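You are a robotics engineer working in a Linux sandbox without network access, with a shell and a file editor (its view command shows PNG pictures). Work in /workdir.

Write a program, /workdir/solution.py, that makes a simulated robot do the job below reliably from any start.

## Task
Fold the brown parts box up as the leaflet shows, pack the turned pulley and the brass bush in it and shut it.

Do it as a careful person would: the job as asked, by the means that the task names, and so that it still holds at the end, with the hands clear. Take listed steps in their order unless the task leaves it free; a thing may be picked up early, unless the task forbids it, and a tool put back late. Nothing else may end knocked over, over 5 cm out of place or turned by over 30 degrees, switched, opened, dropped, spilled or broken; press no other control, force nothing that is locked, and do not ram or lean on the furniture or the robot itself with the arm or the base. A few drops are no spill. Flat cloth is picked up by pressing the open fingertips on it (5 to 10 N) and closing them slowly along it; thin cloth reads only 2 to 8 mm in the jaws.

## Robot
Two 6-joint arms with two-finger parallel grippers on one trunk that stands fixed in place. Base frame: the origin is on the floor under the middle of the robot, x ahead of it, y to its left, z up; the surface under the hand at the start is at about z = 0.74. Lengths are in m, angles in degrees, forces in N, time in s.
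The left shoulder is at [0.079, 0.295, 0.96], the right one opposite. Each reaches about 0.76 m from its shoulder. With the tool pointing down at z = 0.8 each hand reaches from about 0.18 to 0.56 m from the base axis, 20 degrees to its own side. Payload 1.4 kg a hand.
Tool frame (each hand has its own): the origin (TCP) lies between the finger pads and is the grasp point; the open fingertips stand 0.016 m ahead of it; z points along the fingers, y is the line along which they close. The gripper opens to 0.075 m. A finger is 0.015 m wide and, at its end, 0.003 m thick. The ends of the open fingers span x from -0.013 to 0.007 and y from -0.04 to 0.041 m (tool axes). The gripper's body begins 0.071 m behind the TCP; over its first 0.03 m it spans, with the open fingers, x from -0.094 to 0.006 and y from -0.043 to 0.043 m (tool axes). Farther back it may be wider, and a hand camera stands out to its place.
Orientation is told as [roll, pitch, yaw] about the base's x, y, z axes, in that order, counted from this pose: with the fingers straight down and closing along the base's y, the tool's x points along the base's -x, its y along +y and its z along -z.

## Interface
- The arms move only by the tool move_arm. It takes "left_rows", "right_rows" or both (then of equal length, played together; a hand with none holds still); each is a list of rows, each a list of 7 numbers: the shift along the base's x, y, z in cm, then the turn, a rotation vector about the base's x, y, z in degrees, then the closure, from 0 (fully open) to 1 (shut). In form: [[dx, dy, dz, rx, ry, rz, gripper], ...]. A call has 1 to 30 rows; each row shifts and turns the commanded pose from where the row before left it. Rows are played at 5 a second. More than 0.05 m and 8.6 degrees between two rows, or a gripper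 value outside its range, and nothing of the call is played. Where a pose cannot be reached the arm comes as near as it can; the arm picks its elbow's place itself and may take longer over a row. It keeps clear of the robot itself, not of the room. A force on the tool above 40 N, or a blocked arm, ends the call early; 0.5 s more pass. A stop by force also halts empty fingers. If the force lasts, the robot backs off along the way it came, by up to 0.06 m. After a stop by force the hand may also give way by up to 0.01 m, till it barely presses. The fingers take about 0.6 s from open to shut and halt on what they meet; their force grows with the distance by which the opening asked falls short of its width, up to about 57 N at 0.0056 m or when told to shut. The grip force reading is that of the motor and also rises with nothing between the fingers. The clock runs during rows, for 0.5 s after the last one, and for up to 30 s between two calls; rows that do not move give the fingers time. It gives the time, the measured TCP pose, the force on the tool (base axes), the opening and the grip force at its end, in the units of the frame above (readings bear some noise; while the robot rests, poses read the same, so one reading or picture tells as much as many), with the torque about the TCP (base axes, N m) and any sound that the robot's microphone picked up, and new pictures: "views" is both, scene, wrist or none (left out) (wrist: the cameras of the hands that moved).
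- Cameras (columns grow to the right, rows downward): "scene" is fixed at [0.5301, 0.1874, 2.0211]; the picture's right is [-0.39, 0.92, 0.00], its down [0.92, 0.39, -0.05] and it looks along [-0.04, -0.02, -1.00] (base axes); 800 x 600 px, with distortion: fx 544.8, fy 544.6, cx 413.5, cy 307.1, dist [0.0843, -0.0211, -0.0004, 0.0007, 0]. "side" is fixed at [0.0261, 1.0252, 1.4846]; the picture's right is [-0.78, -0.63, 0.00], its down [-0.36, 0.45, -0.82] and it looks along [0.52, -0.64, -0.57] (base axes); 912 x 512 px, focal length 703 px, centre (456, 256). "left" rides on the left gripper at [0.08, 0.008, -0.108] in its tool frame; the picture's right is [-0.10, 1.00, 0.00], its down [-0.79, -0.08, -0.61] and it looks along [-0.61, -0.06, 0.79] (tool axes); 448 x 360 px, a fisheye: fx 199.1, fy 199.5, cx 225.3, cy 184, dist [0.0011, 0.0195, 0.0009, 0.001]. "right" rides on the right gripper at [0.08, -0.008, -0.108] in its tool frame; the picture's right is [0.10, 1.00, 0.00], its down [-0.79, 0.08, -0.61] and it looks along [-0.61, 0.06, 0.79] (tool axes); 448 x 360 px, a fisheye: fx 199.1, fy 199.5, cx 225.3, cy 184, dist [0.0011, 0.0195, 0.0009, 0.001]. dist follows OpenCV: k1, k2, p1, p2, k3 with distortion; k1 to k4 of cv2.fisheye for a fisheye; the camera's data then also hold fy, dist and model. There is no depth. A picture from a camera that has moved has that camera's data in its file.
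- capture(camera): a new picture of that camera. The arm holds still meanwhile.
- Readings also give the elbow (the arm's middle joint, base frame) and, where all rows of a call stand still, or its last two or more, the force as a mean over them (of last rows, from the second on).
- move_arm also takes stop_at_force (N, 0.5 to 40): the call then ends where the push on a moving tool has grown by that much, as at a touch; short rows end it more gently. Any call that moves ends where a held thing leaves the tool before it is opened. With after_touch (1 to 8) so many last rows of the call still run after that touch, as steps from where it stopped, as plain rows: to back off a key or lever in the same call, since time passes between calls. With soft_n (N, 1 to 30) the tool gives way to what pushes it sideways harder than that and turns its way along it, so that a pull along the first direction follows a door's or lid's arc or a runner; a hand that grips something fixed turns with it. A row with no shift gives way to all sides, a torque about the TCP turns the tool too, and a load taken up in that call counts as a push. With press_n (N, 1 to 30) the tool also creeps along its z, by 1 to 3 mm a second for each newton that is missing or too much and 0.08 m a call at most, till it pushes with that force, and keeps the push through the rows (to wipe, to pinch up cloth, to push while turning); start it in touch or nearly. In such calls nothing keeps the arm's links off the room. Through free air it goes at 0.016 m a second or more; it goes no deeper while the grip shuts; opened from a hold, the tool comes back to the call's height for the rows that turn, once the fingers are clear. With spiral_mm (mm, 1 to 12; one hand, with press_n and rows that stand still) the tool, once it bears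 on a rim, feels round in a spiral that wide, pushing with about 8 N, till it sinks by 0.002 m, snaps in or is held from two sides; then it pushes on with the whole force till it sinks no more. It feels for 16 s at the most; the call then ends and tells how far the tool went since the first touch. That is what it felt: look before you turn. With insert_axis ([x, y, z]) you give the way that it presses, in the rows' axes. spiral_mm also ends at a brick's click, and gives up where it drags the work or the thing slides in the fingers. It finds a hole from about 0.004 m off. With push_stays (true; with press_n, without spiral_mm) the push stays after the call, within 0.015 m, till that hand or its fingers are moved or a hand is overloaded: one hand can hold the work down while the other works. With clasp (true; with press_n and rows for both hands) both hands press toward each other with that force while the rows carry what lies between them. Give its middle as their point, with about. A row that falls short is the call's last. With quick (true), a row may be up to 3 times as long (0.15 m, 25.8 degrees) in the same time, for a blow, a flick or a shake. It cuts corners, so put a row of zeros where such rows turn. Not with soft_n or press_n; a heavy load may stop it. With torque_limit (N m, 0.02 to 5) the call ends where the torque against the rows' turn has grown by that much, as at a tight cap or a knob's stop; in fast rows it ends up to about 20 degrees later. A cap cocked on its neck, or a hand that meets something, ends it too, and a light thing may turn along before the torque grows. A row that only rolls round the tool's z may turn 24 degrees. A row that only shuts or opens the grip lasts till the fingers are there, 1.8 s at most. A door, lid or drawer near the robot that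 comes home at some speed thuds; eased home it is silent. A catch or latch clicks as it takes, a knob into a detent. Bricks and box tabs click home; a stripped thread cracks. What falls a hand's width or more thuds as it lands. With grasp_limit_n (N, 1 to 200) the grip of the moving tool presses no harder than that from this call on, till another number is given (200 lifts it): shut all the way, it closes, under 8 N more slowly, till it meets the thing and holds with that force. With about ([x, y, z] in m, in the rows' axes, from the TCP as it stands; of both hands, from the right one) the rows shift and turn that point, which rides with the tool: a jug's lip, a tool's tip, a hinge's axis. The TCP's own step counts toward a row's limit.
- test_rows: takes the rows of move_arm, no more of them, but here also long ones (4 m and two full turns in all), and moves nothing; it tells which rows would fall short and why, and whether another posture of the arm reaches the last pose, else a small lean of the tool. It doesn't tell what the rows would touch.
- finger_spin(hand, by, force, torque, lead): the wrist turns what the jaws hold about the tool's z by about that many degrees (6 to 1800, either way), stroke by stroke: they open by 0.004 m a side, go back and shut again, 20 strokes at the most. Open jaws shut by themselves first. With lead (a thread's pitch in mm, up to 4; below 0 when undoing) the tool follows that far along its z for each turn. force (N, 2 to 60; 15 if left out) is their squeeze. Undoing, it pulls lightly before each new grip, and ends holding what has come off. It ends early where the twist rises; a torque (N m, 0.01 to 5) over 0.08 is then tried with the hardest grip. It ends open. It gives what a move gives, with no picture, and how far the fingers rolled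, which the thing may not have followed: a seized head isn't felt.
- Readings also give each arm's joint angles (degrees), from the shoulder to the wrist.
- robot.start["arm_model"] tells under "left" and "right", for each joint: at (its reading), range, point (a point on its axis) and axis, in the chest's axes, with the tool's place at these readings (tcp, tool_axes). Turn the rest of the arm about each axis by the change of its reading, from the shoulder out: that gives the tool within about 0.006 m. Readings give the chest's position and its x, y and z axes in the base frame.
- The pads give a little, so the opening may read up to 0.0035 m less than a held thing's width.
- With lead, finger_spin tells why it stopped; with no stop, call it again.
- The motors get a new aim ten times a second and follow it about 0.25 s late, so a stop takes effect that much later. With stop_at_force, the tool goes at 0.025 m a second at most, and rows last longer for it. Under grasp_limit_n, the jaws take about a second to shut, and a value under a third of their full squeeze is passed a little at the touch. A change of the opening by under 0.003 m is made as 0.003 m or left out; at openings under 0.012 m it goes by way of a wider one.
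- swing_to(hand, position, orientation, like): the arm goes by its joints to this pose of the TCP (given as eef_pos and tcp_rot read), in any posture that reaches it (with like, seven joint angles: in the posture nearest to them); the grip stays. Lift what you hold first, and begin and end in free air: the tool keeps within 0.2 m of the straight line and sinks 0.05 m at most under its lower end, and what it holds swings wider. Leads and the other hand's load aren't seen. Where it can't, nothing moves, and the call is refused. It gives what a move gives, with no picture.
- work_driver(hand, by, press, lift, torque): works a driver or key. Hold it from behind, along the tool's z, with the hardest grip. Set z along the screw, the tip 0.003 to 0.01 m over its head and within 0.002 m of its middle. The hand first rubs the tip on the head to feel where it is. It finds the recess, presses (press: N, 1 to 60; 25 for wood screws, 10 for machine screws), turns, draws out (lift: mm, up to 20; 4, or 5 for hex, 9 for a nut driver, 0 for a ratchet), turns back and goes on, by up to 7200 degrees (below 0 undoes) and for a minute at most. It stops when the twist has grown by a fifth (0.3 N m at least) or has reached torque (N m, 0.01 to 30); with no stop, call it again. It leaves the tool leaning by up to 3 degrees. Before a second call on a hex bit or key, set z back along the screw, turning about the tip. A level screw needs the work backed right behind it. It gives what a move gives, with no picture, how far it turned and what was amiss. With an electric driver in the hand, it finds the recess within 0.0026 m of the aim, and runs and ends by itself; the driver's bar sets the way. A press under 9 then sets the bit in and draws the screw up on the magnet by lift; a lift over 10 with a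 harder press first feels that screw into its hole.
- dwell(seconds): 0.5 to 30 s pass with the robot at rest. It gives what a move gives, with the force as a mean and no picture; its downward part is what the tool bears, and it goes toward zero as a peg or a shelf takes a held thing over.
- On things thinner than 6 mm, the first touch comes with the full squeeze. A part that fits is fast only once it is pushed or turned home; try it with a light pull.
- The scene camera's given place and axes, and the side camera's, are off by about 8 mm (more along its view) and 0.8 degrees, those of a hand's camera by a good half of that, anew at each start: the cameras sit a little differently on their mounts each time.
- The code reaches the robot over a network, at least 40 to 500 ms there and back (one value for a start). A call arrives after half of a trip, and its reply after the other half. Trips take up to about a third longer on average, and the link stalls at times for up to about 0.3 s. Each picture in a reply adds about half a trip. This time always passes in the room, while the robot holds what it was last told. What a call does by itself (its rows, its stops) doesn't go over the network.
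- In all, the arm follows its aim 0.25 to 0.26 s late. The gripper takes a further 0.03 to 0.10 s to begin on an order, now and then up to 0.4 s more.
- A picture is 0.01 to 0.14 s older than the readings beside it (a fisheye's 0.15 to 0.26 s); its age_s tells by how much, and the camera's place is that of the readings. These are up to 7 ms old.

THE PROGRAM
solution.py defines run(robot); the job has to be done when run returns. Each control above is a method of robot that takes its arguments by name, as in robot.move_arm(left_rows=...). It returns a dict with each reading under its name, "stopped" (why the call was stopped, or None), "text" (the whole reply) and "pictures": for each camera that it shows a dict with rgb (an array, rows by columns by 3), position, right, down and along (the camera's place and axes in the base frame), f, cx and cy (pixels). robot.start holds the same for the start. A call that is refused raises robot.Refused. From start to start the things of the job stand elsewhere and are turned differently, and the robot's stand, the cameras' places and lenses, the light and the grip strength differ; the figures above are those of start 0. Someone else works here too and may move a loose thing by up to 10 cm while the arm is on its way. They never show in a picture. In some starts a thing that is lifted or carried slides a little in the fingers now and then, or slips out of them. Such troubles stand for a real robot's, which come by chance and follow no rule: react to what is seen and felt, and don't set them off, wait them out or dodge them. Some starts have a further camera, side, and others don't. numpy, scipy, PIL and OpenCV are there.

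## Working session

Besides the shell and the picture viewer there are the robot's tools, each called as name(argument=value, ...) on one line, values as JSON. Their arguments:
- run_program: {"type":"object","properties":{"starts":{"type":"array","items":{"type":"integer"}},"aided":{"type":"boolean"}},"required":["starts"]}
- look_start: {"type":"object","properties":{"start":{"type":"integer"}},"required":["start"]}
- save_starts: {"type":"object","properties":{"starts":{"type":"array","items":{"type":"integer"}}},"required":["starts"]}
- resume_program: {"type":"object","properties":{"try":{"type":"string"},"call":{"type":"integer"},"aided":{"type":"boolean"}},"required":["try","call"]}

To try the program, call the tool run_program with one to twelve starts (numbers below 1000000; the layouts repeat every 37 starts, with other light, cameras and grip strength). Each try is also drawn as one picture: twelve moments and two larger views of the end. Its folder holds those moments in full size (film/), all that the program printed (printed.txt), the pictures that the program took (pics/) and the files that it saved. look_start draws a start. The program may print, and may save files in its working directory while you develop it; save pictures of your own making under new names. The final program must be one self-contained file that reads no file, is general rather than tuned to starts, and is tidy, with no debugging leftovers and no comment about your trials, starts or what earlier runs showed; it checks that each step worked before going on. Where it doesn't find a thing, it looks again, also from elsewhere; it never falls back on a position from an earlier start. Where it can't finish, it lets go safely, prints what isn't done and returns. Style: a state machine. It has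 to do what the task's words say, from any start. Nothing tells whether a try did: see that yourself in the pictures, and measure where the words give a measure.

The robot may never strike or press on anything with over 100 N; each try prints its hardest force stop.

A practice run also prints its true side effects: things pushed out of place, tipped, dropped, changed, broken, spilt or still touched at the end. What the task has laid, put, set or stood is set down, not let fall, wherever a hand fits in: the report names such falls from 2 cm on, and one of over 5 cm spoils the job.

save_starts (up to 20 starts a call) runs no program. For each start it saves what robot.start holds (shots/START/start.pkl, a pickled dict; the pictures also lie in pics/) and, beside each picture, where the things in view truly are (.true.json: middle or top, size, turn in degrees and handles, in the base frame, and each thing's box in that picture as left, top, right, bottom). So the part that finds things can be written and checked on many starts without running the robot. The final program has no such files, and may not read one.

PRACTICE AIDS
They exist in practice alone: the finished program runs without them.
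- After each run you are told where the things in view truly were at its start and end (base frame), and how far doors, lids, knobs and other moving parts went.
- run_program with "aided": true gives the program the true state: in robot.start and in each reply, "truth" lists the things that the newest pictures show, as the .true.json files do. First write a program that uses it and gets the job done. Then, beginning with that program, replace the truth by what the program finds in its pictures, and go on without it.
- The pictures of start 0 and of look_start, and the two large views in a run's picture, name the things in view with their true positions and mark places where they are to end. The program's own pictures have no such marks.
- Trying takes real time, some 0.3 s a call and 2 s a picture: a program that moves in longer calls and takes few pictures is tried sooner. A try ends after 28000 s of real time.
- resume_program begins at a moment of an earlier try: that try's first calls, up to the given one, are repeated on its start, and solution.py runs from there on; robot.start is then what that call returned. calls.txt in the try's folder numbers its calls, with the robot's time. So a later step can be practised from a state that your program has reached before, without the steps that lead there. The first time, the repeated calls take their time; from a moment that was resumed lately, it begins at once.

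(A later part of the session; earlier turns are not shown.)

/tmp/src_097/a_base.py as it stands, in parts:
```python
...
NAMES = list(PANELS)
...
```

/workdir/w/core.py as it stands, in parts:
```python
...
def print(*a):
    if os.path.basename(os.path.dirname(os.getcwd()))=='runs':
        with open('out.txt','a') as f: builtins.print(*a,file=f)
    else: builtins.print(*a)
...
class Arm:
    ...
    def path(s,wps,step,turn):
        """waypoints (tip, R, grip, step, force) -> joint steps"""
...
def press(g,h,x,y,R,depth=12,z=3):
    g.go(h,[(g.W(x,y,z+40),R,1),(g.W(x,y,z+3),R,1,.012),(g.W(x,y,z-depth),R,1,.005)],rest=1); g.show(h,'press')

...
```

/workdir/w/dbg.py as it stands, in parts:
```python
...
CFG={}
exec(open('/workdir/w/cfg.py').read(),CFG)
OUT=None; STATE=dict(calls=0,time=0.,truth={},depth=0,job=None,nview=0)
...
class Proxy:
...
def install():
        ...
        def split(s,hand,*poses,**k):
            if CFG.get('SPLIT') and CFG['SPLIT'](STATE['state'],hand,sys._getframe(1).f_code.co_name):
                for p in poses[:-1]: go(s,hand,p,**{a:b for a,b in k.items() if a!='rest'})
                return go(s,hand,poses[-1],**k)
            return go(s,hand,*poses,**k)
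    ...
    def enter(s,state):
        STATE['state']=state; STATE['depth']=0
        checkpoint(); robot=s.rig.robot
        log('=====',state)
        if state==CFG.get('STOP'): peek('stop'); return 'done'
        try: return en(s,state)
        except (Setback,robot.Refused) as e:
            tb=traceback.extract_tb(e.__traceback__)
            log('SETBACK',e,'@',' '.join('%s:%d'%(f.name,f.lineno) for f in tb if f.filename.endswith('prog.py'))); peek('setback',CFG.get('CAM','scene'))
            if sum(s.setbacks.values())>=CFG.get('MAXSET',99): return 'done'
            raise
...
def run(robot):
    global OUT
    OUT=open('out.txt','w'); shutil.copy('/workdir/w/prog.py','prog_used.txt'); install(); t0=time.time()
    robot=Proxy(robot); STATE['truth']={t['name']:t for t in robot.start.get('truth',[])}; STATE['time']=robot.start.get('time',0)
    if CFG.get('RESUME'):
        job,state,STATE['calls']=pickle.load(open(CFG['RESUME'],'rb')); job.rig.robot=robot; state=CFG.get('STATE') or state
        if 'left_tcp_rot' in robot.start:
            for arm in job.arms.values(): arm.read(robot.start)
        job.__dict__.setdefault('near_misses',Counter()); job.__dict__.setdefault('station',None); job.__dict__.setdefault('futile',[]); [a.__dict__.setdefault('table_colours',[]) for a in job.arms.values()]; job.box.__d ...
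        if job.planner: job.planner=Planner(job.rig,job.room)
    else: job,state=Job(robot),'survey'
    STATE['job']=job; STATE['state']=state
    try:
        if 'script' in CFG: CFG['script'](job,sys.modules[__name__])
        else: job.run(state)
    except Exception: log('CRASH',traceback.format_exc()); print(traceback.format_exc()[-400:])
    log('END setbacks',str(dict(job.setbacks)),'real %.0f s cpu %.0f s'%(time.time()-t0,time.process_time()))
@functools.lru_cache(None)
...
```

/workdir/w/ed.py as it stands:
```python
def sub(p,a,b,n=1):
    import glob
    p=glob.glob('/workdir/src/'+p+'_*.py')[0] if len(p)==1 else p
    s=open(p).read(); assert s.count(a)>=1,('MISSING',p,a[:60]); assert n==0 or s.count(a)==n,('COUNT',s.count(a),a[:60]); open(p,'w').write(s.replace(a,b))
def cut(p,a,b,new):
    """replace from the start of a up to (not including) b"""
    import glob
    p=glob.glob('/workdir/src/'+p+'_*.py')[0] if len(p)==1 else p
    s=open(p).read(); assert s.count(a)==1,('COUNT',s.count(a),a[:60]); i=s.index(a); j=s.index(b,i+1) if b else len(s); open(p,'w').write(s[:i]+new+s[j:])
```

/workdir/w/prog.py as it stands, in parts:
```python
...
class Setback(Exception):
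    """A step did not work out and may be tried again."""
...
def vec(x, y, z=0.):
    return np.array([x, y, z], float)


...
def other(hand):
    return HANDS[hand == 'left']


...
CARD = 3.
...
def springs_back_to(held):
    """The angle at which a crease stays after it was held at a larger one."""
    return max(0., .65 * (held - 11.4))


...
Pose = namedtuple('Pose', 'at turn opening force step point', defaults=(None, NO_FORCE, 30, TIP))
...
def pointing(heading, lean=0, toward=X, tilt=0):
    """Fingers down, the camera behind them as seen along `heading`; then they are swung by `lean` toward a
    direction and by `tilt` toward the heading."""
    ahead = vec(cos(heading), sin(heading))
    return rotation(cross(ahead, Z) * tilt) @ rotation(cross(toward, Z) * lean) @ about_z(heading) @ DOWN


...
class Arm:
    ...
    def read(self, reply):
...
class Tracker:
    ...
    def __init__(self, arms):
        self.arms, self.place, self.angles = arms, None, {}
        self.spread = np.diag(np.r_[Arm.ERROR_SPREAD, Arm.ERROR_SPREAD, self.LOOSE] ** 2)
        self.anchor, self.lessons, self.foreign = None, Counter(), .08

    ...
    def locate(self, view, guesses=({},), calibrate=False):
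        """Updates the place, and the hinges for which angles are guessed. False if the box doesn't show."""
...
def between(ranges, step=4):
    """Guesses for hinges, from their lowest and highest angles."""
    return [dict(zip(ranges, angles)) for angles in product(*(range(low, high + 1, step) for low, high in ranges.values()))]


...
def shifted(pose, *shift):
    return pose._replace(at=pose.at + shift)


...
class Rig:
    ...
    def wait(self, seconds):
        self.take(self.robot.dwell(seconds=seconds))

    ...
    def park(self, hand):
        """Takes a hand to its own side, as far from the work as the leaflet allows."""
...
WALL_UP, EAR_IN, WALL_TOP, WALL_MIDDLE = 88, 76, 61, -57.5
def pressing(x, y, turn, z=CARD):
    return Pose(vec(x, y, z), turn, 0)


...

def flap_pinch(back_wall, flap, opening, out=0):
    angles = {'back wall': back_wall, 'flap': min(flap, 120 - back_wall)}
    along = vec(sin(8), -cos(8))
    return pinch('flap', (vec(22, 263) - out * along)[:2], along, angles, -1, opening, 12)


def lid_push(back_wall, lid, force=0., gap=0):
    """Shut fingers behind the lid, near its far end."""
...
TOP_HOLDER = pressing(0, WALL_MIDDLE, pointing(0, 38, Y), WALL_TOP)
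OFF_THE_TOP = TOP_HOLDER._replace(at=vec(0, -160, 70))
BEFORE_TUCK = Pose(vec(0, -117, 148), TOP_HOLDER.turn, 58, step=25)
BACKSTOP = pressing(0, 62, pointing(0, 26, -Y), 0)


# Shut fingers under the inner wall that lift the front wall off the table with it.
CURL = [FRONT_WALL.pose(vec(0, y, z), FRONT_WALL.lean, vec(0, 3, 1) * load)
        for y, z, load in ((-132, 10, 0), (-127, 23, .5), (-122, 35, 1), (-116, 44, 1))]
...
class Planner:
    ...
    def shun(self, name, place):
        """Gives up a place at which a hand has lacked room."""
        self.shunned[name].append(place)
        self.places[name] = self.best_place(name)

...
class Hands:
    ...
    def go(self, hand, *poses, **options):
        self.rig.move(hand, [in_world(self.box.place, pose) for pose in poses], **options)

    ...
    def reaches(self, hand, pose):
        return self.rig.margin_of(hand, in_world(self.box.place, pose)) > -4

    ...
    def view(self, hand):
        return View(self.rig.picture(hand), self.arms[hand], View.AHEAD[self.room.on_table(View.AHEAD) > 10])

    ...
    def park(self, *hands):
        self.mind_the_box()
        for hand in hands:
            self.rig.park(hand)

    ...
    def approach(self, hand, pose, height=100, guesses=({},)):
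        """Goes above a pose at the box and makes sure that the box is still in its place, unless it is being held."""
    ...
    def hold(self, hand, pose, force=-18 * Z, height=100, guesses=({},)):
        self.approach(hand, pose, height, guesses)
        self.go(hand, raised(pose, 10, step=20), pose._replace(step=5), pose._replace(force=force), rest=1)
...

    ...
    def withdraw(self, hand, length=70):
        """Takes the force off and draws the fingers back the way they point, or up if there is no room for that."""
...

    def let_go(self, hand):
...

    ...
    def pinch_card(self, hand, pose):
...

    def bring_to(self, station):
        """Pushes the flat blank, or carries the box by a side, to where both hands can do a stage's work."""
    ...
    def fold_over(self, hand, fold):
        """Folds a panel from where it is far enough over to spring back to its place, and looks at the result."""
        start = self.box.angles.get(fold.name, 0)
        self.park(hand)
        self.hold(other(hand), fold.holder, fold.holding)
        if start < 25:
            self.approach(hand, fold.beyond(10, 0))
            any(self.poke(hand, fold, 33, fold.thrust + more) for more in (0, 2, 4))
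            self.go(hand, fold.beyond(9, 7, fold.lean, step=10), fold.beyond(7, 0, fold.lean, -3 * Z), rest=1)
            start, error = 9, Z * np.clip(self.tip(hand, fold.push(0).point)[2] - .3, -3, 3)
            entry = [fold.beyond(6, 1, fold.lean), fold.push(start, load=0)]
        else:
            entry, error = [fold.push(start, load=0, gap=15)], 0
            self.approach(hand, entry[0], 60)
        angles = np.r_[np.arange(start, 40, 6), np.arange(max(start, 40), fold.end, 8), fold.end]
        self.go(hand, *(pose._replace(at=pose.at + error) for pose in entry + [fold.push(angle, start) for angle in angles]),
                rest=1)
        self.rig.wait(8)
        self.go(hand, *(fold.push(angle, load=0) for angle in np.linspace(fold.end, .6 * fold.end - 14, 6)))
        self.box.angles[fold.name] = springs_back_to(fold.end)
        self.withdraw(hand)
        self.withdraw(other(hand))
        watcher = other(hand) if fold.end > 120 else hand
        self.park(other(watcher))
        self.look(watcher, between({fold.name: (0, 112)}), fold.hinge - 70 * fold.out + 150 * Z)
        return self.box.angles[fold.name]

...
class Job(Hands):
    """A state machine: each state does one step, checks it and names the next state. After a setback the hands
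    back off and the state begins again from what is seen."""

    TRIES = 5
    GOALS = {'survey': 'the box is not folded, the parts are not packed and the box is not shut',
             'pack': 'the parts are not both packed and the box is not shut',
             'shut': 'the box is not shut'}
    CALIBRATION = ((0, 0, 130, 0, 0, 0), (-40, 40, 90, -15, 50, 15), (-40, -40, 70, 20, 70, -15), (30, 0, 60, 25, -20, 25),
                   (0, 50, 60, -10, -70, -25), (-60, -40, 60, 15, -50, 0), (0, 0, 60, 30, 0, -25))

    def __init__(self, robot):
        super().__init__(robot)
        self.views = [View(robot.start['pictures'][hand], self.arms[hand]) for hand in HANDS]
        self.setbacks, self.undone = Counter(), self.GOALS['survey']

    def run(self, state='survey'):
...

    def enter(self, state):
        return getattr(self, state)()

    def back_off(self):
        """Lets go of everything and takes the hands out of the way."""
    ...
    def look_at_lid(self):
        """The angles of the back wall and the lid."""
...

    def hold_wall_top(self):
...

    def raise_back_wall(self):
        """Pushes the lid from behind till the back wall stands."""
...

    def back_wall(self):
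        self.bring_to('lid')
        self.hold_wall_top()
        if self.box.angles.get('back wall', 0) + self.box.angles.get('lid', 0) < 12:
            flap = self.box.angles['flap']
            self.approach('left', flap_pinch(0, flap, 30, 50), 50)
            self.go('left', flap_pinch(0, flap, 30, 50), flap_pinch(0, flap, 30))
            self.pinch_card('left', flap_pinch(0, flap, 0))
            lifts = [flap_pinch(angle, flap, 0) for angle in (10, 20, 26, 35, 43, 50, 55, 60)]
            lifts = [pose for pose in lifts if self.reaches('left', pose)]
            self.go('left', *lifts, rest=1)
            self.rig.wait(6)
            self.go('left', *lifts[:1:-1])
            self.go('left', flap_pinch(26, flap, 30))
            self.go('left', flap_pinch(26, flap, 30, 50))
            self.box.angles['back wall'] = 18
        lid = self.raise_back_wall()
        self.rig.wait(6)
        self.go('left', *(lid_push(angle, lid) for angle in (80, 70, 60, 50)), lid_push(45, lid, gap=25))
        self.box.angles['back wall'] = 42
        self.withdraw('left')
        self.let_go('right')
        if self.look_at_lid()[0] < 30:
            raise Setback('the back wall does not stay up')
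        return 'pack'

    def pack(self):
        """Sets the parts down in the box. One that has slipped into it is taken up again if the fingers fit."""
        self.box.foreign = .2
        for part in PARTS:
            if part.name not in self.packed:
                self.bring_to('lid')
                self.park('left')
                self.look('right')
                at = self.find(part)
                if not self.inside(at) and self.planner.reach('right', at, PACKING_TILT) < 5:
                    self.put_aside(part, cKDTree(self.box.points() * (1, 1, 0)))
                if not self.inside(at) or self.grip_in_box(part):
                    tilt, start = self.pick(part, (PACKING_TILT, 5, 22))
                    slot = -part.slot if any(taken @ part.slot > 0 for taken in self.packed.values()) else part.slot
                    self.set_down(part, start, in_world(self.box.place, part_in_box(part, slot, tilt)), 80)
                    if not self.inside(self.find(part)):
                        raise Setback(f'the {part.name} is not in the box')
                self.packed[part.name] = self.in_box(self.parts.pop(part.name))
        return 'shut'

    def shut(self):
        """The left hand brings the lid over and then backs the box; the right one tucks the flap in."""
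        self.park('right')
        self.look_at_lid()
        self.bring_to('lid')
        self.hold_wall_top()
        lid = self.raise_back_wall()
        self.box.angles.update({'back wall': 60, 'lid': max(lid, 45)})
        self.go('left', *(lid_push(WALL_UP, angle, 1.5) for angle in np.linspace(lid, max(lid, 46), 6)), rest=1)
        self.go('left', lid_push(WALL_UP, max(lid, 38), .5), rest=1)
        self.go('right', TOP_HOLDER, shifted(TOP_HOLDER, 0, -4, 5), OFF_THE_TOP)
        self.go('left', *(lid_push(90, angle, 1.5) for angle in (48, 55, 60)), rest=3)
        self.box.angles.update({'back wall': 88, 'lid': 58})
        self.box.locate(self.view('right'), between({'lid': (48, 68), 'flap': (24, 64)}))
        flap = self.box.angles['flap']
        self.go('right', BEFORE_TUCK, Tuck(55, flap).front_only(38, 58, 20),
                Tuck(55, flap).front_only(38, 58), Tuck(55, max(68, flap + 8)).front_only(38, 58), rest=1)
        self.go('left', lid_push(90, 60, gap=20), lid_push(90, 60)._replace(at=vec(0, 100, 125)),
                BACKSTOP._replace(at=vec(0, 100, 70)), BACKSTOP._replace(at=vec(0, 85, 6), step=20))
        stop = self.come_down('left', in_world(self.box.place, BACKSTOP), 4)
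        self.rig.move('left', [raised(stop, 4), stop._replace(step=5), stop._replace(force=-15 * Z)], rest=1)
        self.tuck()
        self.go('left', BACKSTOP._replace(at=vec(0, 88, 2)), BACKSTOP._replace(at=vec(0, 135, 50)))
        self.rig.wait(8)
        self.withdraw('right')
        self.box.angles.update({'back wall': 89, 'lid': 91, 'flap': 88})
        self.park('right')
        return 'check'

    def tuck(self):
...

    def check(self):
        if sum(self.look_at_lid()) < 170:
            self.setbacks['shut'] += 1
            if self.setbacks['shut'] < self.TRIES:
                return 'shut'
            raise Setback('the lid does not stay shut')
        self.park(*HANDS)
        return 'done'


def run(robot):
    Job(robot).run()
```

```bash
cd /workdir; cat > /tmp/e.py <<'EOF'
import sys; sys.path.insert(0,'/workdir/w')
from ed import *
cut('j',"    TRIES = 5","    CALIBRATION =","""    TRIES = 6
    AFTER_SETBACK = dict.fromkeys(('shut', 'press', 'reopen'), 'check_lid')
    GOALS = {'survey': 'the box is not folded, the parts are not packed and the box is not shut',
             'pack': 'the parts are not both packed and the box is not shut',
             'check_lid': 'the box is not shut'}
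""")
cut('j',"        self.setbacks, self.undone = Counter()","    def enter(self","""        self.tries, self.undone = Counter(), self.GOALS['survey']

    def run(self, state='survey'):
        while state != 'done':
            self.undone = self.GOALS.get(state, self.undone)
            self.tries[state] += 1
            if self.tries[state] > self.TRIES:
                print(f'Stopped at the step "{state}": {self.undone}.')
                return
            try:
                state = self.enter(state)
            except (Setback, self.rig.robot.Refused) as setback:
                print(f'{state}: {setback}')
                self.back_off()
                if isinstance(setback, NoWay) and self.station and self.tries[state] > 1:
                    self.planner.shun(self.station, self.box.place)
                state = self.AFTER_SETBACK.get(state, state)
        print('The box is folded, packed and shut.')

""")
cut('j',"        return 'shut'\n\n    def shut(self):","        self.box.locate(self.view('right'), between({'lid'","""        return 'check_lid'

    def check_lid(self):
        \"\"\"Sees how far the lid is shut and names what is left to do.\"\"\"
        self.park('right')
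        wall, lid = self.look_at_lid()
        if wall + lid < 170:
            return 'press' if wall + lid > 140 else 'reopen' if lid > 20 else 'shut'
        self.park('left')
        return 'done'

    def shut(self):
        \"\"\"The left hand brings the lid over and then backs the box; the right one tucks the flap in.\"\"\"
        self.bring_to('lid')
        self.hold_wall_top()
        lid = self.raise_back_wall()
        self.box.angles.update({'back wall': 60, 'lid': 45})
        self.go('left', *(lid_push(WALL_UP, angle, 1.5) for angle in np.linspace(lid, 46, 6)), rest=1)
        self.go('left', lid_push(WALL_UP, 38, .5), rest=1)
        self.go('right', TOP_HOLDER, shifted(TOP_HOLDER, 0, -4, 5), OFF_THE_TOP)
        self.go('left', *(lid_push(90, angle, 1.5) for angle in (48, 55, 60)), rest=3)
        self.box.angles.update({'back wall': 88, 'lid': 58})
""")
sub('j',"""        self.box.angles.update({'back wall': 89, 'lid': 91, 'flap': 88})
        self.park('right')
        return 'check'
""","""        self.box.angles.update({'back wall': 89, 'lid': 91, 'flap': 88})
        return 'check_lid'
""")
cut('j',"    def check(self):","def run(robot):","""    def press(self):
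        \"\"\"Presses down a lid whose flap is in.\"\"\"
        self.park('left')
        self.hold('right', ON_THE_LID, -7 * Z)
        self.rig.wait(8)
        self.withdraw('right')
        return 'check_lid'

    def reopen(self):
        \"\"\"A lid that has been down is too slack for tucking. Laid flat again, it gets its spring back.\"\"\"
        self.bring_to('lid')
        self.park('left')
        self.approach('right', LAYING_BACK[0], 60)
        self.go('right', *LAYING_BACK, rest=1)
        self.rig.wait(10)
        self.box.angles.update({'back wall': 7, 'lid': 7})
        self.let_go('right')
        self.look_at_lid()
        return 'flap'


""")
sub('f',"""BACKSTOP = pressing(0, 62, pointing(0, 26, -Y), 0)
""","""BACKSTOP = pressing(0, 62, pointing(0, 26, -Y), 0)
ON_THE_LID = pressing(0, -25, pointing(0), WALL_TOP + CARD)
LAYING_BACK = [Pose(vec(0, y, z), pointing(0, lean, Y), 0, -force * Z, 8) for y, z, lean, force in (
    (-20, 85, 38, 0), (85, 72, 38, 0), (112, 55, 34, 0), (140, 32, 30, 0), (160, 12, 25, 0), (165, CARD, 25, 8))]
""")
sub('/workdir/w/dbg.py',"if sum(s.setbacks.values())>=CFG.get('MAXSET',99): return 'done'","STATE.setdefault('setbacks',Counter())[state]+=1\n            if sum(STATE['setbacks'].values())>CFG.get('MAXSET',99): return 'done'")
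sub('/workdir/w/dbg.py',"str(dict(job.setbacks))","str(dict(STATE.get('setbacks',{})))")
sub('/workdir/w/dbg.py',"job.__dict__.setdefault('near_misses',Counter());","job.__dict__.setdefault('tries',Counter()); job.__dict__.setdefault('near_misses',Counter());")
EOF
python3 /tmp/e.py; cat > w/cfg.py <<'EOF'
TRACE='raise_back_wall tuck fold_over poke carry_box'.split()
PEEK='raise_back_wall tuck fold_over'.split()
GO=('shut','reopen'); PEEKGO=('shut','reopen')
SPLIT=lambda state,hand,f: state=='reopen'
CAM='scene'
RESUME='/workdir/runs/097_start18/s_619.pkl'
STATE='check_lid'
MAXSET=1
EOF
./build; grep -n setbacks w/dry2.py w/dryall w/prog.py; python3 -c "
import sys; sys.path.insert(0,'w'); import prog"
```

```text
(no output)
```

resume_program(try="097_start18", call=619, aided=true)

```text
start 18: the program ran to its end; ended at 1640 s after 42 calls; force stops 0; side effects: none; picture: runs/102_start18/film.png
truly, at the start (base frame, m): brown parts box middle [0.385, 0.255, 0.741], turned -164.0 degrees; turned pulley middle [0.253, -0.077, 0.748], turned 53.0 degrees; brown parts box inside top [0.385, 0.254, 0.743], turned -164.0 degrees; brass bush middle [0.377, -0.155, 0.749], turned -50.0 degrees; brown parts box right lid wing middle [0.331, 0.053, 0.741], turned to 0.0 degrees (shut 90.0, open 0.0); brown parts box right back ear middle [0.293, 0.138, 0.741], turned to 0.0 degrees (shut 90.0, open 0.0); brown parts box lid flap middle [0.456, 0.008, 0.741], turned to -0.0 degrees (shut 90.0, open 0.0); brown parts box right front ear middle [0.245, 0.306, 0.741], turned to -0.0 degrees (shut 90.0, open 0.0); brown parts box right side middle [0.269, 0.222, 0.741], turned to -0.0 degrees (shut 90.0, open 0.0); brown parts box lid middle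 [0.434, 0.086, 0.741], turned to -0.0 degrees (shut 90.0, open 0.0); brown parts box front wall middle [0.36, 0.342, 0.741], turned to -0.0 degrees (shut 90.0, open 0.0); brown parts box wall top middle [0.351, 0.373, 0.741], turned to -0.0 degrees (shut 90.0, open 0.0); brown parts box inner wall middle [0.342, 0.404, 0.741], turned to -0.0 degrees (shut 90.0, open 0.0); brown parts box back wall middle [0.41, 0.168, 0.741], turned to -0.0 degrees (shut 90.0, open 0.0); brown parts box left front ear middle [0.476, 0.373, 0.741], turned to -0.0 degrees (shut 90.0, open 0.0); brown parts box left side middle [0.501, 0.289, 0.741], turned to -0.0 degrees (shut 90.0, open 0.0)
truly, at the end (base frame, m): brown parts box middle [0.368, -0.05, 0.741], turned 1.0 degrees; turned pulley middle [0.326, -0.052, 0.751], turned -22.0 degrees; brown parts box inside top [0.368, -0.048, 0.743], turned 1.0 degrees; brass bush middle [0.391, -0.049, 0.752], turned -64.0 degrees; brown parts box left side middle [0.276, -0.052, 0.771], turned to 88.9 degrees (shut 90.0, open 0.0); brown parts box left back ear middle [0.304, 0.008, 0.771], turned to 87.5 degrees (shut 90.0, open 0.0); brown parts box wall top middle [0.368, -0.109, 0.8], turned to 80.6 degrees (shut 90.0, open 0.0); brown parts box inner wall middle [0.368, -0.105, 0.772], turned to 98.6 degrees (shut 90.0, open 0.0); brown parts box front wall middle [0.369, -0.112, 0.771], turned to 89.6 degrees (shut 90.0, open 0.0); brown parts box back wall middle [0.366, 0.041, 0.744], turned to 4.1 degrees (shut 90.0, open 0.0); brown parts box left lid wing middle [0.282, 0.122, 0.779], turned to 101.4 degrees (shut 90.0, open 0.0); brown parts box right back ear middle [0.429, 0.01, 0.771], turned to 87.7 degrees (shut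 90.0, open 0.0); brown parts box lid middle [0.365, 0.125, 0.758], turned to 8.6 degrees (shut 90.0, open 0.0); brown parts box right side middle [0.459, -0.049, 0.771], turned to 89.7 degrees (shut 90.0, open 0.0); brown parts box right lid wing middle [0.452, 0.124, 0.779], turned to 89.3 degrees (shut 90.0, open 0.0); brown parts box lid flap middle [0.364, 0.195, 0.79], turned to 39.0 degrees (shut 90.0, open 0.0)
truly, parts that move: brown parts box right lid wing turns from 90 (shut) to 0 (open) degrees: 0 at the start, 0 to 98.6 on the way, 89.3 at the end; brown parts box right back ear turns from 90 (shut) to 0 (open) degrees: 0 at the start, 0 to 87.8 on the way, 87.7 at the end; brown parts box lid flap turns from 90 (shut) to 0 (open) degrees: -0 at the start, -0 to 39 on the way, 39 at the end; brown parts box right front ear turns from 90 (shut) to 0 (open) degrees: -0 at the start, -0 to -0 on the way, -0 at the end; brown parts box right side turns from 90 (shut) to 0 (open) degrees: -0 at the start, -0 to 89.8 on the way, 89.7 at the end; brown parts box lid turns from 90 (shut) to 0 (open) degrees: -0 at the start, -0 to 56.3 on the way, 8.6 at the end; brown parts box front wall turns from 90 (shut) to 0 (open) degrees: -0 at the start, -0 to 89.6 on the way, 89.6 at the end; brown parts box wall top turns from 90 (shut) to 0 (open) degrees: -0 at the start, -0 to 80.6 on the way, 80.6 at the end
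flap: the box has been moved
The box is folded, packed and shut.
```

```bash
cd /workdir; cut -c1-200 runs/102_start18/out.txt
```

```text
 619 1529.6 ===== check_lid
 622 1543.8 locate v1 l OK  m118 c0.05 s0.00 [358.5 -53.1 0.3] mv [0.1 5.7 0.2] err [-9.5 -1.1 -0.1] | bw52 l50 fl37 | T bw50 l52 fl39
 622 1543.8 ===== reopen
 625 1554.3 locate v2 r OK  m107 c0.04 s0.01 [360.4 -52.6 0.3] mv [1.9 0.5 -0.1] err [-7.6 -0.6 -0.2]
 626 1557.7  go r [0.0 -20.0 85.0] miss [-1.5 0.7 1.9] op 0.0 /44 F [0.8 -0.1 0.5]
 627 1557.7  TRUE  [368.0 -52.0 0.4]  ls89 rs90 lbe88 rbe88 fw90 wt81 iw99 bw50 l52 fl39 lw101 rw99
 628 1561.8  go r [0.0 85.0 72.0] miss [0.8 -1.3 2.4] op 0.0 /44 F [-1.6 -1.6 1.2]
 629 1561.8  TRUE    bw46 rw97
 630 1564.0  go r [0.0 112.0 55.0] miss [4.6 2.1 9.0] op 0.0 /44 F [-1.4 -1.7 1.8]
 631 1564.0  TRUE    bw26 l56 rw92
 632 1566.4  go r [0.0 140.0 32.0] miss [2.6 -1.4 4.0] op 0.0 /44 F [-2.0 -2.9 1.0]
 633 1566.4  TRUE    bw9 l38 rw89
 634 1568.6  go r [0.0 160.0 12.0] miss [2.6 -3.2 5.1] op 0.0 /44 F [-2.0 -3.3 0.8]
 635 1568.6  TRUE  [368.0 -50.0 0.6]  bw-0 l21
 636 1570.7  go r [0.0 165.0 3.0] miss [1.6 -8.1 -1.2] op 0.0 /44 F [-0.9 -3.6 8.9]
 637 1570.7  TRUE    l0
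 642 1592.0 locate v3 l OK  m179 c0.05 s0.00 [359.6 -49.8 0.1] mv [-0.9 2.8 -0.1] err [-8.4 0.2 -0.4] | bw6 l7 fl39 | T bw4 l9 fl39
 642 1592.0 ===== flap
 642 1592.0 fold_over left flap
 645 1605.9  locate v4 r OK  m120 c0.06 s0.00 [360.3 -50.3 0.3] mv [0.8 -0.5 0.2] err [-7.7 -0.3 -0.2]
 648 1613.8  locate v5 l OK  m61 c0.06 s0.03 [363.9 -24.9 1.1] mv [3.5 25.4 0.7] err [-4.1 25.1 0.5]
 648 1613.8 SETBACK the box has been moved @ enter:1736 flap:1934 fold_over:1560 approach:1447
 649 1613.8 TRUE setback   
 657 1632.2 ===== flap
 657 1632.2 carry_box [355.0 -65.0 0.0]
 660 1638.2  locate v6 l OK  m108 c0.06 s0.00 [362.6 -52.1 0.7] mv [-1.2 -27.2 -0.4] err [-5.4 -2.1 -0.2]
 660 1638.2 SETBACK the box has been moved @ enter:1736 flap:1933 bring_to:1520 carry_box:1497 approach:1447
 661 1638.2 TRUE setback   bw4 l9
 661 1638.2 END setbacks {'flap': 2} real 77 s cpu 20 s
```

```bash
cd /workdir; cat > /tmp/e.py <<'EOF'
import sys; sys.path.insert(0,'/workdir/w')
from ed import *
sub('h',"""        self.hold(other(hand), fold.holder, fold.holding)
        if start < 25:""","""        self.hold(other(hand), fold.holder, fold.holding)
        loose, self.box.angles = self.box.angles, {**self.box.angles, 'back wall': 0, 'lid': 0}
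        if start < 25:""")
sub('h',"""        self.box.angles[fold.name] = springs_back_to(fold.end)
""","""        self.box.angles = {**loose, fold.name: springs_back_to(fold.end)}
""")
sub('f',"LAYING_BACK = [Pose(vec(0, y, z)","LAYING_BACK = [Pose(vec(-22, y, z)")
sub('j',"""        self.let_go('right')
        self.look_at_lid()
        return 'flap'
""","""        self.let_go('right')
        if sum(self.look_at_lid()) > 35:
            raise Setback('the lid does not lie flat')
        return 'flap'
""")
EOF
python3 /tmp/e.py; ./build; sed -i 's/^MAXSET=1/MAXSET=2/' w/cfg.py; cat > /tmp/cfgadd <<'EOF'
def patch(dbg):
    import prog
    ren=prog.Job.run
    def run(s,state):
        ren(s,state)
    prog.Job.run=run
EOF
true
```

```text
(no output)
```

resume_program(try="097_start18", call=619, aided=true)

```text
start 18: the program ran to its end; ended at 1780 s after 91 calls; force stops 1, the hardest at 40 N; side effects: none; picture: runs/103_start18/film.png
truly, at the start (base frame, m): brown parts box middle [0.385, 0.255, 0.741], turned -164.0 degrees; turned pulley middle [0.253, -0.077, 0.748], turned 53.0 degrees; brown parts box inside top [0.385, 0.254, 0.743], turned -164.0 degrees; brass bush middle [0.377, -0.155, 0.749], turned -50.0 degrees; brown parts box right lid wing middle [0.331, 0.053, 0.741], turned to 0.0 degrees (shut 90.0, open 0.0); brown parts box right back ear middle [0.293, 0.138, 0.741], turned to 0.0 degrees (shut 90.0, open 0.0); brown parts box lid flap middle [0.456, 0.008, 0.741], turned to -0.0 degrees (shut 90.0, open 0.0); brown parts box right front ear middle [0.245, 0.306, 0.741], turned to -0.0 degrees (shut 90.0, open 0.0); brown parts box right side middle [0.269, 0.222, 0.741], turned to -0.0 degrees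 (shut 90.0, open 0.0); brown parts box lid middle [0.434, 0.086, 0.741], turned to -0.0 degrees (shut 90.0, open 0.0); brown parts box front wall middle [0.36, 0.342, 0.741], turned to -0.0 degrees (shut 90.0, open 0.0); brown parts box wall top middle [0.351, 0.373, 0.741], turned to -0.0 degrees (shut 90.0, open 0.0); brown parts box inner wall middle [0.342, 0.404, 0.741], turned to -0.0 degrees (shut 90.0, open 0.0); brown parts box back wall middle [0.41, 0.168, 0.741], turned to -0.0 degrees (shut 90.0, open 0.0); brown parts box left front ear middle [0.476, 0.373, 0.741], turned to -0.0 degrees (shut 90.0, open 0.0); brown parts box left side middle [0.501, 0.289, 0.741], turned to -0.0 degrees (shut 90.0, open 0.0)
truly, at the end (base frame, m): brown parts box middle [0.366, -0.041, 0.741], turned -1.0 degrees; turned pulley middle [0.324, -0.042, 0.751], turned -23.0 degrees; brown parts box inside top [0.366, -0.04, 0.743], turned -1.0 degrees; brass bush middle [0.389, -0.041, 0.752], turned -66.0 degrees; brown parts box left lid wing middle [0.285, 0.11, 0.813], turned to 101.3 degrees (shut 90.0, open 0.0); brown parts box lid flap middle [0.369, 0.163, 0.855], turned to 51.8 degrees (shut 90.0, open 0.0); brown parts box left back ear middle [0.304, 0.019, 0.771], turned to 87.7 degrees (shut 90.0, open 0.0); brown parts box left side middle [0.274, -0.04, 0.771], turned to 88.9 degrees (shut 90.0, open 0.0); brown parts box lid middle [0.368, 0.12, 0.795], turned to 20.1 degrees (shut 90.0, open 0.0); brown parts box wall top middle [0.365, -0.1, 0.8], turned to 80.9 degrees (shut 90.0, open 0.0); brown parts box front wall middle [0.365, -0.103, 0.771], turned to 89.6 degrees (shut 90.0, open 0.0); brown parts box inner wall middle [0.365, -0.096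, 0.772], turned to 98.3 degrees (shut 90.0, open 0.0); brown parts box back wall middle [0.367, 0.048, 0.751], turned to 18.5 degrees (shut 90.0, open 0.0); brown parts box right lid wing middle [0.452, 0.107, 0.813], turned to 98.5 degrees (shut 90.0, open 0.0); brown parts box right back ear middle [0.429, 0.017, 0.771], turned to 87.8 degrees (shut 90.0, open 0.0); brown parts box right side middle [0.457, -0.043, 0.771], turned to 89.7 degrees (shut 90.0, open 0.0)
truly, parts that move: brown parts box right lid wing turns from 90 (shut) to 0 (open) degrees: 0 at the start, 0 to 98.6 on the way, 98.5 at the end; brown parts box right back ear turns from 90 (shut) to 0 (open) degrees: 0 at the start, 0 to 88.1 on the way, 87.8 at the end; brown parts box lid flap turns from 90 (shut) to 0 (open) degrees: -0 at the start, -0 to 90.3 on the way, 51.8 at the end; brown parts box right front ear turns from 90 (shut) to 0 (open) degrees: -0 at the start, -0 to -0 on the way, -0 at the end; brown parts box right side turns from 90 (shut) to 0 (open) degrees: -0 at the start, -0 to 89.8 on the way, 89.7 at the end; brown parts box lid turns from 90 (shut) to 0 (open) degrees: -0 at the start, -0 to 52.8 on the way, 20.1 at the end; brown parts box front wall turns from 90 (shut) to 0 (open) degrees: -0 at the start, -0 to 90.5 on the way, 89.6 at the end; brown parts box wall top turns from 90 (shut) to 0 (open) degrees: -0 at the start, -0 to 80.9 on the way, 80.9 at the end
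back_wall: stopped in row 11 (left hand): the force on the tool passed its limit at 40 N (the readings are from after the stop); the commanded pose is now the measured one
back_wall: the back wall does not stay up
The box is folded, packed and shut.
```

```bash
cd /workdir; cut -c1-170 runs/103_start18/out.txt | sed -n '14,$p'
```

```text
 635 1568.4  TRUE  [366.0 -44.0 -1.0]  bw-0 l24
 636 1570.4  go r [-22.0 165.0 3.0] miss [1.2 -8.1 -1.2] op 0.0 /44 F [-2.0 -4.1 9.7]
 637 1570.4  TRUE    l0
 642 1591.9 locate v3 l OK  m187 c0.05 s0.00 [357.7 -44.5 -1.4] mv [-1.7 8.0 -1.3] err [-8.3 -0.5 -0.5] | bw3 l11 fl37 | T bw4 l9 fl39
 642 1591.9 ===== flap
 642 1591.9 fold_over left flap
 645 1605.6  locate v4 r OK  m133 c0.06 s0.00 [358.8 -45.4 -1.2] mv [1.1 -0.9 0.2] err [-7.2 -1.4 -0.2]
 648 1613.5  locate v5 l OK  m92 c0.01 s0.00 [360.1 -43.2 -1.1] mv [1.3 2.2 0.1] err [-5.9 0.8 -0.1]
 656 1643.0  locate v6 l OK  m174 c0.04 s0.00 [359.0 -44.6 -1.0] mv [-1.1 -1.3 0.1] err [-7.0 -0.6 -0.0] | fl48 | T fl52
 657 1643.0  TRUE fold_over   bw4 l9 fl52
 657 1643.0 ===== back_wall
 660 1651.1 locate v7 r OK  m158 c0.08 s0.00 [357.7 -44.8 -1.2] mv [-1.3 -0.3 -0.2] err [-8.3 -0.8 -0.2]
 661 1655.5 raise_back_wall
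 663 1661.0   STOPPED stopped in row 11 (left hand): the force on the tool passed its limit at 40 N (the readings are from after the stop); the commanded pose is now the 
 663 1661.0 SETBACK stopped in row 11 (left hand): the force on the tool passed its limit at 40 N (the readings are from after the stop); the commanded pose is now the me
 664 1661.0 TRUE setback   lfe90 l10
 672 1676.9 ===== back_wall
 675 1681.0 locate v8 r OK  m121 c0.08 s0.00 [356.9 -44.9 -1.1] mv [-0.9 -0.1 0.1] err [-9.1 -0.9 -0.1]
 676 1685.1 raise_back_wall
 680 1695.7  TRUE raise_back_wall   bw60 l52
 687 1718.3 locate v9 l OK  m195 c0.05 s0.00 [358.2 -42.3 -1.6] mv [1.4 2.6 -0.5] err [-7.8 0.7 -0.8] | bw14 l22 fl49 | T bw15 l20 fl52
 687 1718.3 SETBACK the back wall does not stay up @ enter:1737 back_wall:1982
 688 1718.3 TRUE setback   bw15 l20
 694 1734.0 ===== back_wall
 697 1738.0 locate v10 r OK  m177 c0.07 s0.01 [357.2 -42.6 -1.1] mv [-1.0 -0.3 0.5] err [-8.8 0.4 -0.3]
 698 1742.3 raise_back_wall
 702 1752.6  TRUE raise_back_wall [366.0 -42.0 -0.9]  bw65 l53
 709 1775.2 locate v11 l OK  m197 c0.05 s0.00 [357.1 -42.2 -1.9] mv [-0.1 0.4 -0.8] err [-8.9 -1.2 -1.1] | bw17 l23 fl49 | T bw18 l20 fl52
 709 1775.2 SETBACK the back wall does not stay up @ enter:1737 back_wall:1982
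 710 1775.2 TRUE setback   bw18 l20
 710 1775.2 END setbacks {'back_wall': 3} real 180 s cpu 30 s
```

```bash
cd /workdir; cat > /tmp/e.py <<'EOF'
import sys; sys.path.insert(0,'/workdir/w')
from ed import *
sub('f',"""def flap_pinch(back_wall, flap, opening, out=0):
    angles = {'back wall': back_wall, 'flap': min(flap, 120 - back_wall)}""","""def flap_pinch(back_wall, flap, opening, out=0, lid=0):
    angles = {'back wall': back_wall, 'lid': lid, 'flap': min(flap, 120 - back_wall - lid)}""")
cut('j',"    def back_wall(self):","        lid = self.raise_back_wall()\n        self.rig.wait(6)","""    def lift_lid(self):
        \"\"\"Lifts the lid and the back wall by the flap, till they stay high enough to be pushed from behind.\"\"\"
        wall, lid, flap = (self.box.angles[name] for name in ('back wall', 'lid', 'flap'))
        self.approach('left', flap_pinch(wall, flap, 30, 50, lid), 50)
        self.go('left', flap_pinch(wall, flap, 30, 50, lid), flap_pinch(wall, flap, 30, 0, lid))
        self.pinch_card('left', flap_pinch(wall, flap, 0, 0, lid))
        lifts = [flap_pinch(max(angle, wall + lid / 2), flap, 0) for angle in (10, 20, 26, 35, 43, 50, 55, 60)]
        lifts = [pose for pose in lifts if self.reaches('left', pose)]
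        self.go('left', *lifts, rest=1)
        self.rig.wait(6)
        self.go('left', *lifts[:1:-1])
        self.go('left', flap_pinch(26, flap, 30))
        self.go('left', flap_pinch(26, flap, 30, 50))
        self.box.angles.update({'back wall': 18, 'lid': 0})

    def back_wall(self):
        if self.tries['back_wall'] > 1:
            self.look_at_lid()
        self.bring_to('lid')
        self.hold_wall_top()
        if self.box.angles['back wall'] < 25:
            self.lift_lid()
""")
sub('d',"self.arms, self.place, self.angles = arms, None, {}","self.arms, self.place, self.angles = arms, None, dict.fromkeys(NAMES, 0)")
EOF
python3 /tmp/e.py; grep -n "angles.get\|\.get(name\|NAMES" src/*.py; sed -n 1,210p src/a_base.py
```

```text
src/a_base.py:158:NAMES = list(PANELS)
src/a_base.py:186:        if angles.get(name):
src/a_base.py:203:    return np.vstack([folded(name, flat[owner == number], angles) for number, name in enumerate(NAMES)])
src/c_view.py:104:        frames = [panel_frame(name, angles) for name in NAMES]
src/c_view.py:115:        for number in range(len(NAMES)):
src/c_view.py:190:        return {**angles, **{name: angles.get(name, 0) + change for name, change in zip(doubts, x[6:])}}
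src/d_track.py:10:        self.arms, self.place, self.angles = arms, None, dict.fromkeys(NAMES, 0)
src/d_track.py:40:                  - 1.5 * sum(abs(angle - self.angles.get(name, 0)) for name, angle in guess.items()) for guess in guesses]
src/g_plan.py:5:WALLED = {name: 90 for name in NAMES if name.endswith(('side', 'ear'))}
src/h_hands.py:154:            walled = all(self.box.angles.get(fold.name, 0) > 70 for fold in SIDES.values())
src/h_hands.py:184:        start = self.box.angles.get(fold.name, 0)
src/j_job.py:125:            if self.box.angles.get(fold.name, 0) < 81:
src/j_job.py:144:        wall, top, inner = (self.box.angles.get(name, 0) for name in ROLLED)
src/j_job.py:228:            if self.box.angles.get(fold.name, 0) < 86:
src/j_job.py:253:        wall, lid = self.box.angles['back wall'], max(0, self.box.angles.get('lid', 0))
"""Fold the brown parts box, pack the pulley and the bush in it and shut it.

Lengths are in mm, angles in degrees and forces in N. "World" is the robot's base frame with z counted from the
table top. The box frame lies in the middle of the box's bottom: X across it, Y toward the lid, Z up.
"""
from collections import Counter, namedtuple
from contextlib import suppress
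from copy import copy
from itertools import product

import cv2
import numpy as np
from scipy import ndimage
from scipy.spatial import cKDTree

HANDS = ('left', 'right')
TABLE_TOP = np.array([0, 0, 740.])
X, Y, Z = np.eye(3)


class Setback(Exception):
    """A step did not work out and may be tried again."""


class NoWay(Setback):
    """A hand cannot get to a pose."""


class Dropped(Setback):
    """A part left the fingers."""


# ---------------------------------------------------------------- geometry

def vec(x, y, z=0.):
    return np.array([x, y, z], float)


def sin(degrees):
    return np.sin(np.radians(degrees))


def cos(degrees):
    return np.cos(np.radians(degrees))


def atan2(y, x):
    return np.degrees(np.arctan2(y, x))


def wrap(degrees):
    return (degrees + 180) % 360 - 180


def norm(v):
    return np.sqrt(np.sum(np.square(v), -1))


def dot(a, b):
    return np.sum(a * b, -1)


def cross(a, b):
    return a[..., [1, 2, 0]] * b[..., [2, 0, 1]] - a[..., [2, 0, 1]] * b[..., [1, 2, 0]]


def rotation(turn):
    """The matrix of a rotation vector."""
    return cv2.Rodrigues(np.radians(turn))[0]


def turn_of(R):
    """The rotation vector of a matrix."""
    w = vec(R[2, 1] - R[1, 2], R[0, 2] - R[2, 0], R[1, 0] - R[0, 1]) / 2
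    size = norm(w)
    if size < 1e-3:
        return np.degrees(w if np.trace(R) > 0 else cv2.Rodrigues(R)[0].ravel())
    return w / size * atan2(size, (np.trace(R) - 1) / 2)


def about_z(yaw):
    c, s = cos(yaw), sin(yaw)
    return np.stack([c, -s, 0 * c, s, c, 0 * c, 0 * c, 0 * c, 0 * c + 1], -1).reshape(np.shape(yaw) + (3, 3))


def nearest_rotation(M):
    u, _, v = np.linalg.svd(np.array(M, float))
    return u @ v


def placed(places, points):
    """Where points (n, 3) of the box frame are when the box is at places (..., 3), each x, y and yaw."""
    places = np.asarray(places)
    return points @ about_z(places[..., 2]).swapaxes(-1, -2) + (places * (1, 1, 0))[..., None, :]


def distance(places, goal):
    """How far places are from a goal, with a degree counted as 2.5 mm."""
    offset = places - goal
    return np.hypot(norm(offset[..., :2]), 2.5 * wrap(offset[..., 2]))


def way_between(start, end, count):
    return start + np.linspace(0, 1, count)[:, None] * vec(*(end - start)[:2], wrap(end[2] - start[2]))


def grid(*axes):
    return np.stack(np.meshgrid(*axes, indexing='ij'), -1).reshape(-1, len(axes)).astype(float)


def span(half, step):
    return np.arange(-half, half + step / 2, step)


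def sweep(start, end, step):
    """Even values from start to end that lie no more than a step apart."""
    return np.linspace(start, end, int(abs(end - start) / step) + 2)


def other(hand):
    return HANDS[hand == 'left']


# ---------------------------------------------------------------- the box

CARD = 3.
Panel = namedtuple('Panel', 'parent hinge out outline')


def die_cut():
    """The panels of the flat blank: parent, middle of the hinge, direction away from it and outline."""
    def whole(half):
        return half + [(-x, y) for x, y in half[::-1]]

    panels = {
        'bottom': (None, (0, 0), (0, 1), whole([(91.5, -61.5), (91.5, 61.5)])),
        'front wall': ('bottom', (0, -61.5), (0, -1), whole([(93, -61.5), (93, -119.6)])),
        'wall top': ('front wall', (0, -119.6), (0, -1), whole([(89, -119.6), (89, -126.4)])),
        'inner wall': ('wall top', (0, -126.4), (0, -1), whole([
            (88.7, -126.4), (86, -183.6), (68, -183.6), (66, -187), (35, -187), (33, -183.6)])),
        'back wall': ('bottom', (0, 61.5), (0, 1), whole([(93, 61.5), (93, 119.6)])),
        'lid': ('back wall', (0, 119.6), (0, 1), whole([(87, 119.6), (87, 232.5)])),
        'flap': ('lid', (0, 232.5), (0, 1), whole([(82, 232.5), (70.5, 282.5)]))}
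    ear = np.array([(94.7, 58.3), (147.7, 58.3), (147.7, 99.5), (137.6, 118.5), (94.7, 118.5)])
    side = np.array([(91.5, -58.3), (149.7, -58.3), (149.7, 58.3), (91.5, 58.3)])
    wing = np.array([(87, 125.2), (97.4, 128.1), (108.8, 135.7), (121, 151.3), (131.1, 169.4), (136.8, 183.5),
                     (136.8, 207), (87, 226.2)])
    for name, sx in zip(HANDS, (-1, 1)):
        panels[name + ' side'] = 'bottom', (91.5 * sx, 0), (sx, 0), side * (sx, 1)
        panels[name + ' wing'] = 'lid', (87 * sx, 191), (sx, 0), wing * (sx, 1)
        for end, sy in ('front', -1), ('back', 1):
            panels[f'{name} {end} ear'] = name + ' side', (121 * sx, 58.3 * sy), (0, sy), ear * (sx, sy)
    return {name: Panel(parent, vec(*hinge, CARD / 2), vec(*out), np.array(outline, float))
            for name, (parent, hinge, out, outline) in panels.items()}


PANELS = die_cut()
NAMES = list(PANELS)
BLANK_CORNER = np.array([-200, -240])
BLANK_MIDDLE = vec(0, 45)


def draw_blank():
    """A map of the flat blank with 1 mm cells that holds each panel's number, or -1."""
    cells = np.full((580, 400), -1, np.int32)
    for number, panel in enumerate(PANELS.values()):
        cv2.fillPoly(cells, [np.rint(panel.outline - BLANK_CORNER).astype(np.int32)], number)
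    return cells


BLANK = draw_blank()
BLANK_DEPTH = ndimage.distance_transform_edt(ndimage.binary_closing(BLANK >= 0, iterations=2))


def on_blank(cells, points):
    """What a map of the flat blank holds at these points."""
    column, row = np.moveaxis(np.rint(points[..., :2] - BLANK_CORNER).astype(int), -1, 0)
    return cells[np.clip(row, 0, len(cells) - 1), np.clip(column, 0, cells.shape[1] - 1)]


def panel_frame(name, angles):
    """The rotation and shift that take a panel from the flat blank to its folded place."""
    R, shift = np.eye(3), np.zeros(3)
    while name != 'bottom':
        panel = PANELS[name]
        if angles.get(name):
            fold = rotation(cross(panel.out, Z) * angles[name])
            R, shift = fold @ R, fold @ (shift - panel.hinge) + panel.hinge
        name = panel.parent
    return R, shift


def folded(name, points, angles):
    """Where points of a panel, given on the flat blank, are with the hinges at these angles."""
    R, shift = panel_frame(name, angles)
    return np.asarray(points, float) @ R.T + shift


def card_points(angles, step=20):
    """Points spread over the whole card."""
    flat = grid(np.linspace(-146, 146, 300 // step + 1), np.linspace(-182, 280, 470 // step + 1), [CARD / 2])
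    owner = on_blank(BLANK, flat)
    return np.vstack([folded(name, flat[owner == number], angles) for number, name in enumerate(NAMES)])


def springs_back_to(held):
    """The angle at which a crease stays after it was held at a larger one."""
    return max(0., .65 * (held - 11.4))
```

```bash
cd /workdir; cat > /tmp/e.py <<'EOF'
import sys,re; sys.path.insert(0,'/workdir/w')
from ed import *
for f in 'h_hands','j_job':
    p='/workdir/src/%s.py'%f; s=open(p).read()
    s=re.sub(r"self\.box\.angles\.get\(([^,]+), 0\)",r"self.box.angles[\1]",s); open(p,'w').write(s)
sub('d',"self.angles.get(name, 0))","self.angles[name])")
sub('/workdir/w/dbg.py',"job.__dict__.setdefault('tries',Counter());","job.__dict__.setdefault('tries',Counter()); job.box.angles={**dict.fromkeys(NAMES,0),**job.box.angles};")
EOF
python3 /tmp/e.py; ./build; grep -n "angles.get" src/*.py; sed -i "s#^RESUME=.*#RESUME='/workdir/runs/103_start18/s_657.pkl'#; s/^STATE=.*//" w/cfg.py; cat >> w/cfg.py <<'EOF'
def script(job,dbg):
    job.tries['back_wall']=1
    job.run('back_wall')
EOF
ls runs/103_start18/*.pkl | grep s_; cat runs/103_start18/calls.txt | sed -n '1,3p;$p' | cut -c1-200
```

```text
src/a_base.py:186:        if angles.get(name):
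src/c_view.py:190:        return {**angles, **{name: angles.get(name, 0) + change for name, change in zip(doubts, x[6:])}}
runs/103_start18/s_619.pkl
runs/103_start18/s_622.pkl
runs/103_start18/s_625.pkl
runs/103_start18/s_642.pkl
runs/103_start18/s_645.pkl
runs/103_start18/s_648.pkl
runs/103_start18/s_656.pkl
runs/103_start18/s_657.pkl
runs/103_start18/s_660.pkl
runs/103_start18/s_672.pkl
runs/103_start18/s_675.pkl
runs/103_start18/s_687.pkl
runs/103_start18/s_694.pkl
runs/103_start18/s_697.pkl
runs/103_start18/s_709.pkl
1 2.2 s move_arm
2 4.7 s move_arm
3 7.2 s move_arm
710 1780.2 s capture
```

resume_program(try="103_start18", call=657, aided=true)

```text
start 18: the program ran to its end; ended at 1925 s after 93 calls; force stops 0; side effects: none; picture: runs/104_start18/film.png
truly, at the start (base frame, m): brown parts box middle [0.385, 0.255, 0.741], turned -164.0 degrees; turned pulley middle [0.253, -0.077, 0.748], turned 53.0 degrees; brown parts box inside top [0.385, 0.254, 0.743], turned -164.0 degrees; brass bush middle [0.377, -0.155, 0.749], turned -50.0 degrees; brown parts box right lid wing middle [0.331, 0.053, 0.741], turned to 0.0 degrees (shut 90.0, open 0.0); brown parts box right back ear middle [0.293, 0.138, 0.741], turned to 0.0 degrees (shut 90.0, open 0.0); brown parts box lid flap middle [0.456, 0.008, 0.741], turned to -0.0 degrees (shut 90.0, open 0.0); brown parts box right front ear middle [0.245, 0.306, 0.741], turned to -0.0 degrees (shut 90.0, open 0.0); brown parts box right side middle [0.269, 0.222, 0.741], turned to -0.0 degrees (shut 90.0, open 0.0); brown parts box lid middle [0.434, 0.086, 0.741], turned to -0.0 degrees (shut 90.0, open 0.0); brown parts box front wall middle [0.36, 0.342, 0.741], turned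 to -0.0 degrees (shut 90.0, open 0.0); brown parts box wall top middle [0.351, 0.373, 0.741], turned to -0.0 degrees (shut 90.0, open 0.0); brown parts box inner wall middle [0.342, 0.404, 0.741], turned to -0.0 degrees (shut 90.0, open 0.0); brown parts box back wall middle [0.41, 0.168, 0.741], turned to -0.0 degrees (shut 90.0, open 0.0); brown parts box left front ear middle [0.476, 0.373, 0.741], turned to -0.0 degrees (shut 90.0, open 0.0); brown parts box left side middle [0.501, 0.289, 0.741], turned to -0.0 degrees (shut 90.0, open 0.0)
truly, at the end (base frame, m): brown parts box middle [0.365, -0.035, 0.741], turned -1.0 degrees; turned pulley middle [0.323, -0.035, 0.751], turned -23.0 degrees; brown parts box inside top [0.365, -0.033, 0.743], turned -1.0 degrees; brass bush middle [0.388, -0.034, 0.752], turned -66.0 degrees; brown parts box left lid wing middle [0.285, 0.121, 0.808], turned to 101.2 degrees (shut 90.0, open 0.0); brown parts box left back ear middle [0.304, 0.026, 0.771], turned to 87.3 degrees (shut 90.0, open 0.0); brown parts box left side middle [0.273, -0.033, 0.771], turned to 89.2 degrees (shut 90.0, open 0.0); brown parts box lid flap middle [0.369, 0.179, 0.847], turned to 44.0 degrees (shut 90.0, open 0.0); brown parts box lid middle [0.368, 0.129, 0.79], turned to 20.0 degrees (shut 90.0, open 0.0); brown parts box wall top middle [0.364, -0.093, 0.8], turned to 89.1 degrees (shut 90.0, open 0.0); brown parts box back wall middle [0.367, 0.055, 0.749], turned to 15.5 degrees (shut 90.0, open 0.0); brown parts box front wall middle [0.364, -0.096, 0.771], turned to 89.5 degrees (shut 90.0, open 0.0); brown parts box inner wall middle [0.364, -0.089, 0.771], turned to 90.2 degrees (shut 90.0, open 0.0); brown parts box right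 back ear middle [0.428, 0.024, 0.771], turned to 87.5 degrees (shut 90.0, open 0.0); brown parts box right lid wing middle [0.452, 0.118, 0.808], turned to 98.5 degrees (shut 90.0, open 0.0); brown parts box right side middle [0.457, -0.036, 0.771], turned to 89.6 degrees (shut 90.0, open 0.0)
truly, parts that move: brown parts box right lid wing turns from 90 (shut) to 0 (open) degrees: 0 at the start, 0 to 98.6 on the way, 98.5 at the end; brown parts box right back ear turns from 90 (shut) to 0 (open) degrees: 0 at the start, 0 to 87.6 on the way, 87.5 at the end; brown parts box lid flap turns from 90 (shut) to 0 (open) degrees: -0 at the start, -0 to 90.3 on the way, 44 at the end; brown parts box right front ear turns from 90 (shut) to 0 (open) degrees: -0 at the start, -0 to -0 on the way, -0 at the end; brown parts box right side turns from 90 (shut) to 0 (open) degrees: -0 at the start, -0 to 89.7 on the way, 89.6 at the end; brown parts box lid turns from 90 (shut) to 0 (open) degrees: -0 at the start, -0 to 52 on the way, 20 at the end; brown parts box front wall turns from 90 (shut) to 0 (open) degrees: -0 at the start, -0 to 90.5 on the way, 89.5 at the end; brown parts box wall top turns from 90 (shut) to 0 (open) degrees: -0 at the start, -0 to 89.2 on the way, 89.1 at the end
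back_wall: the back wall does not stay up
back_wall: the back wall does not stay up
The box is folded, packed and shut.
```

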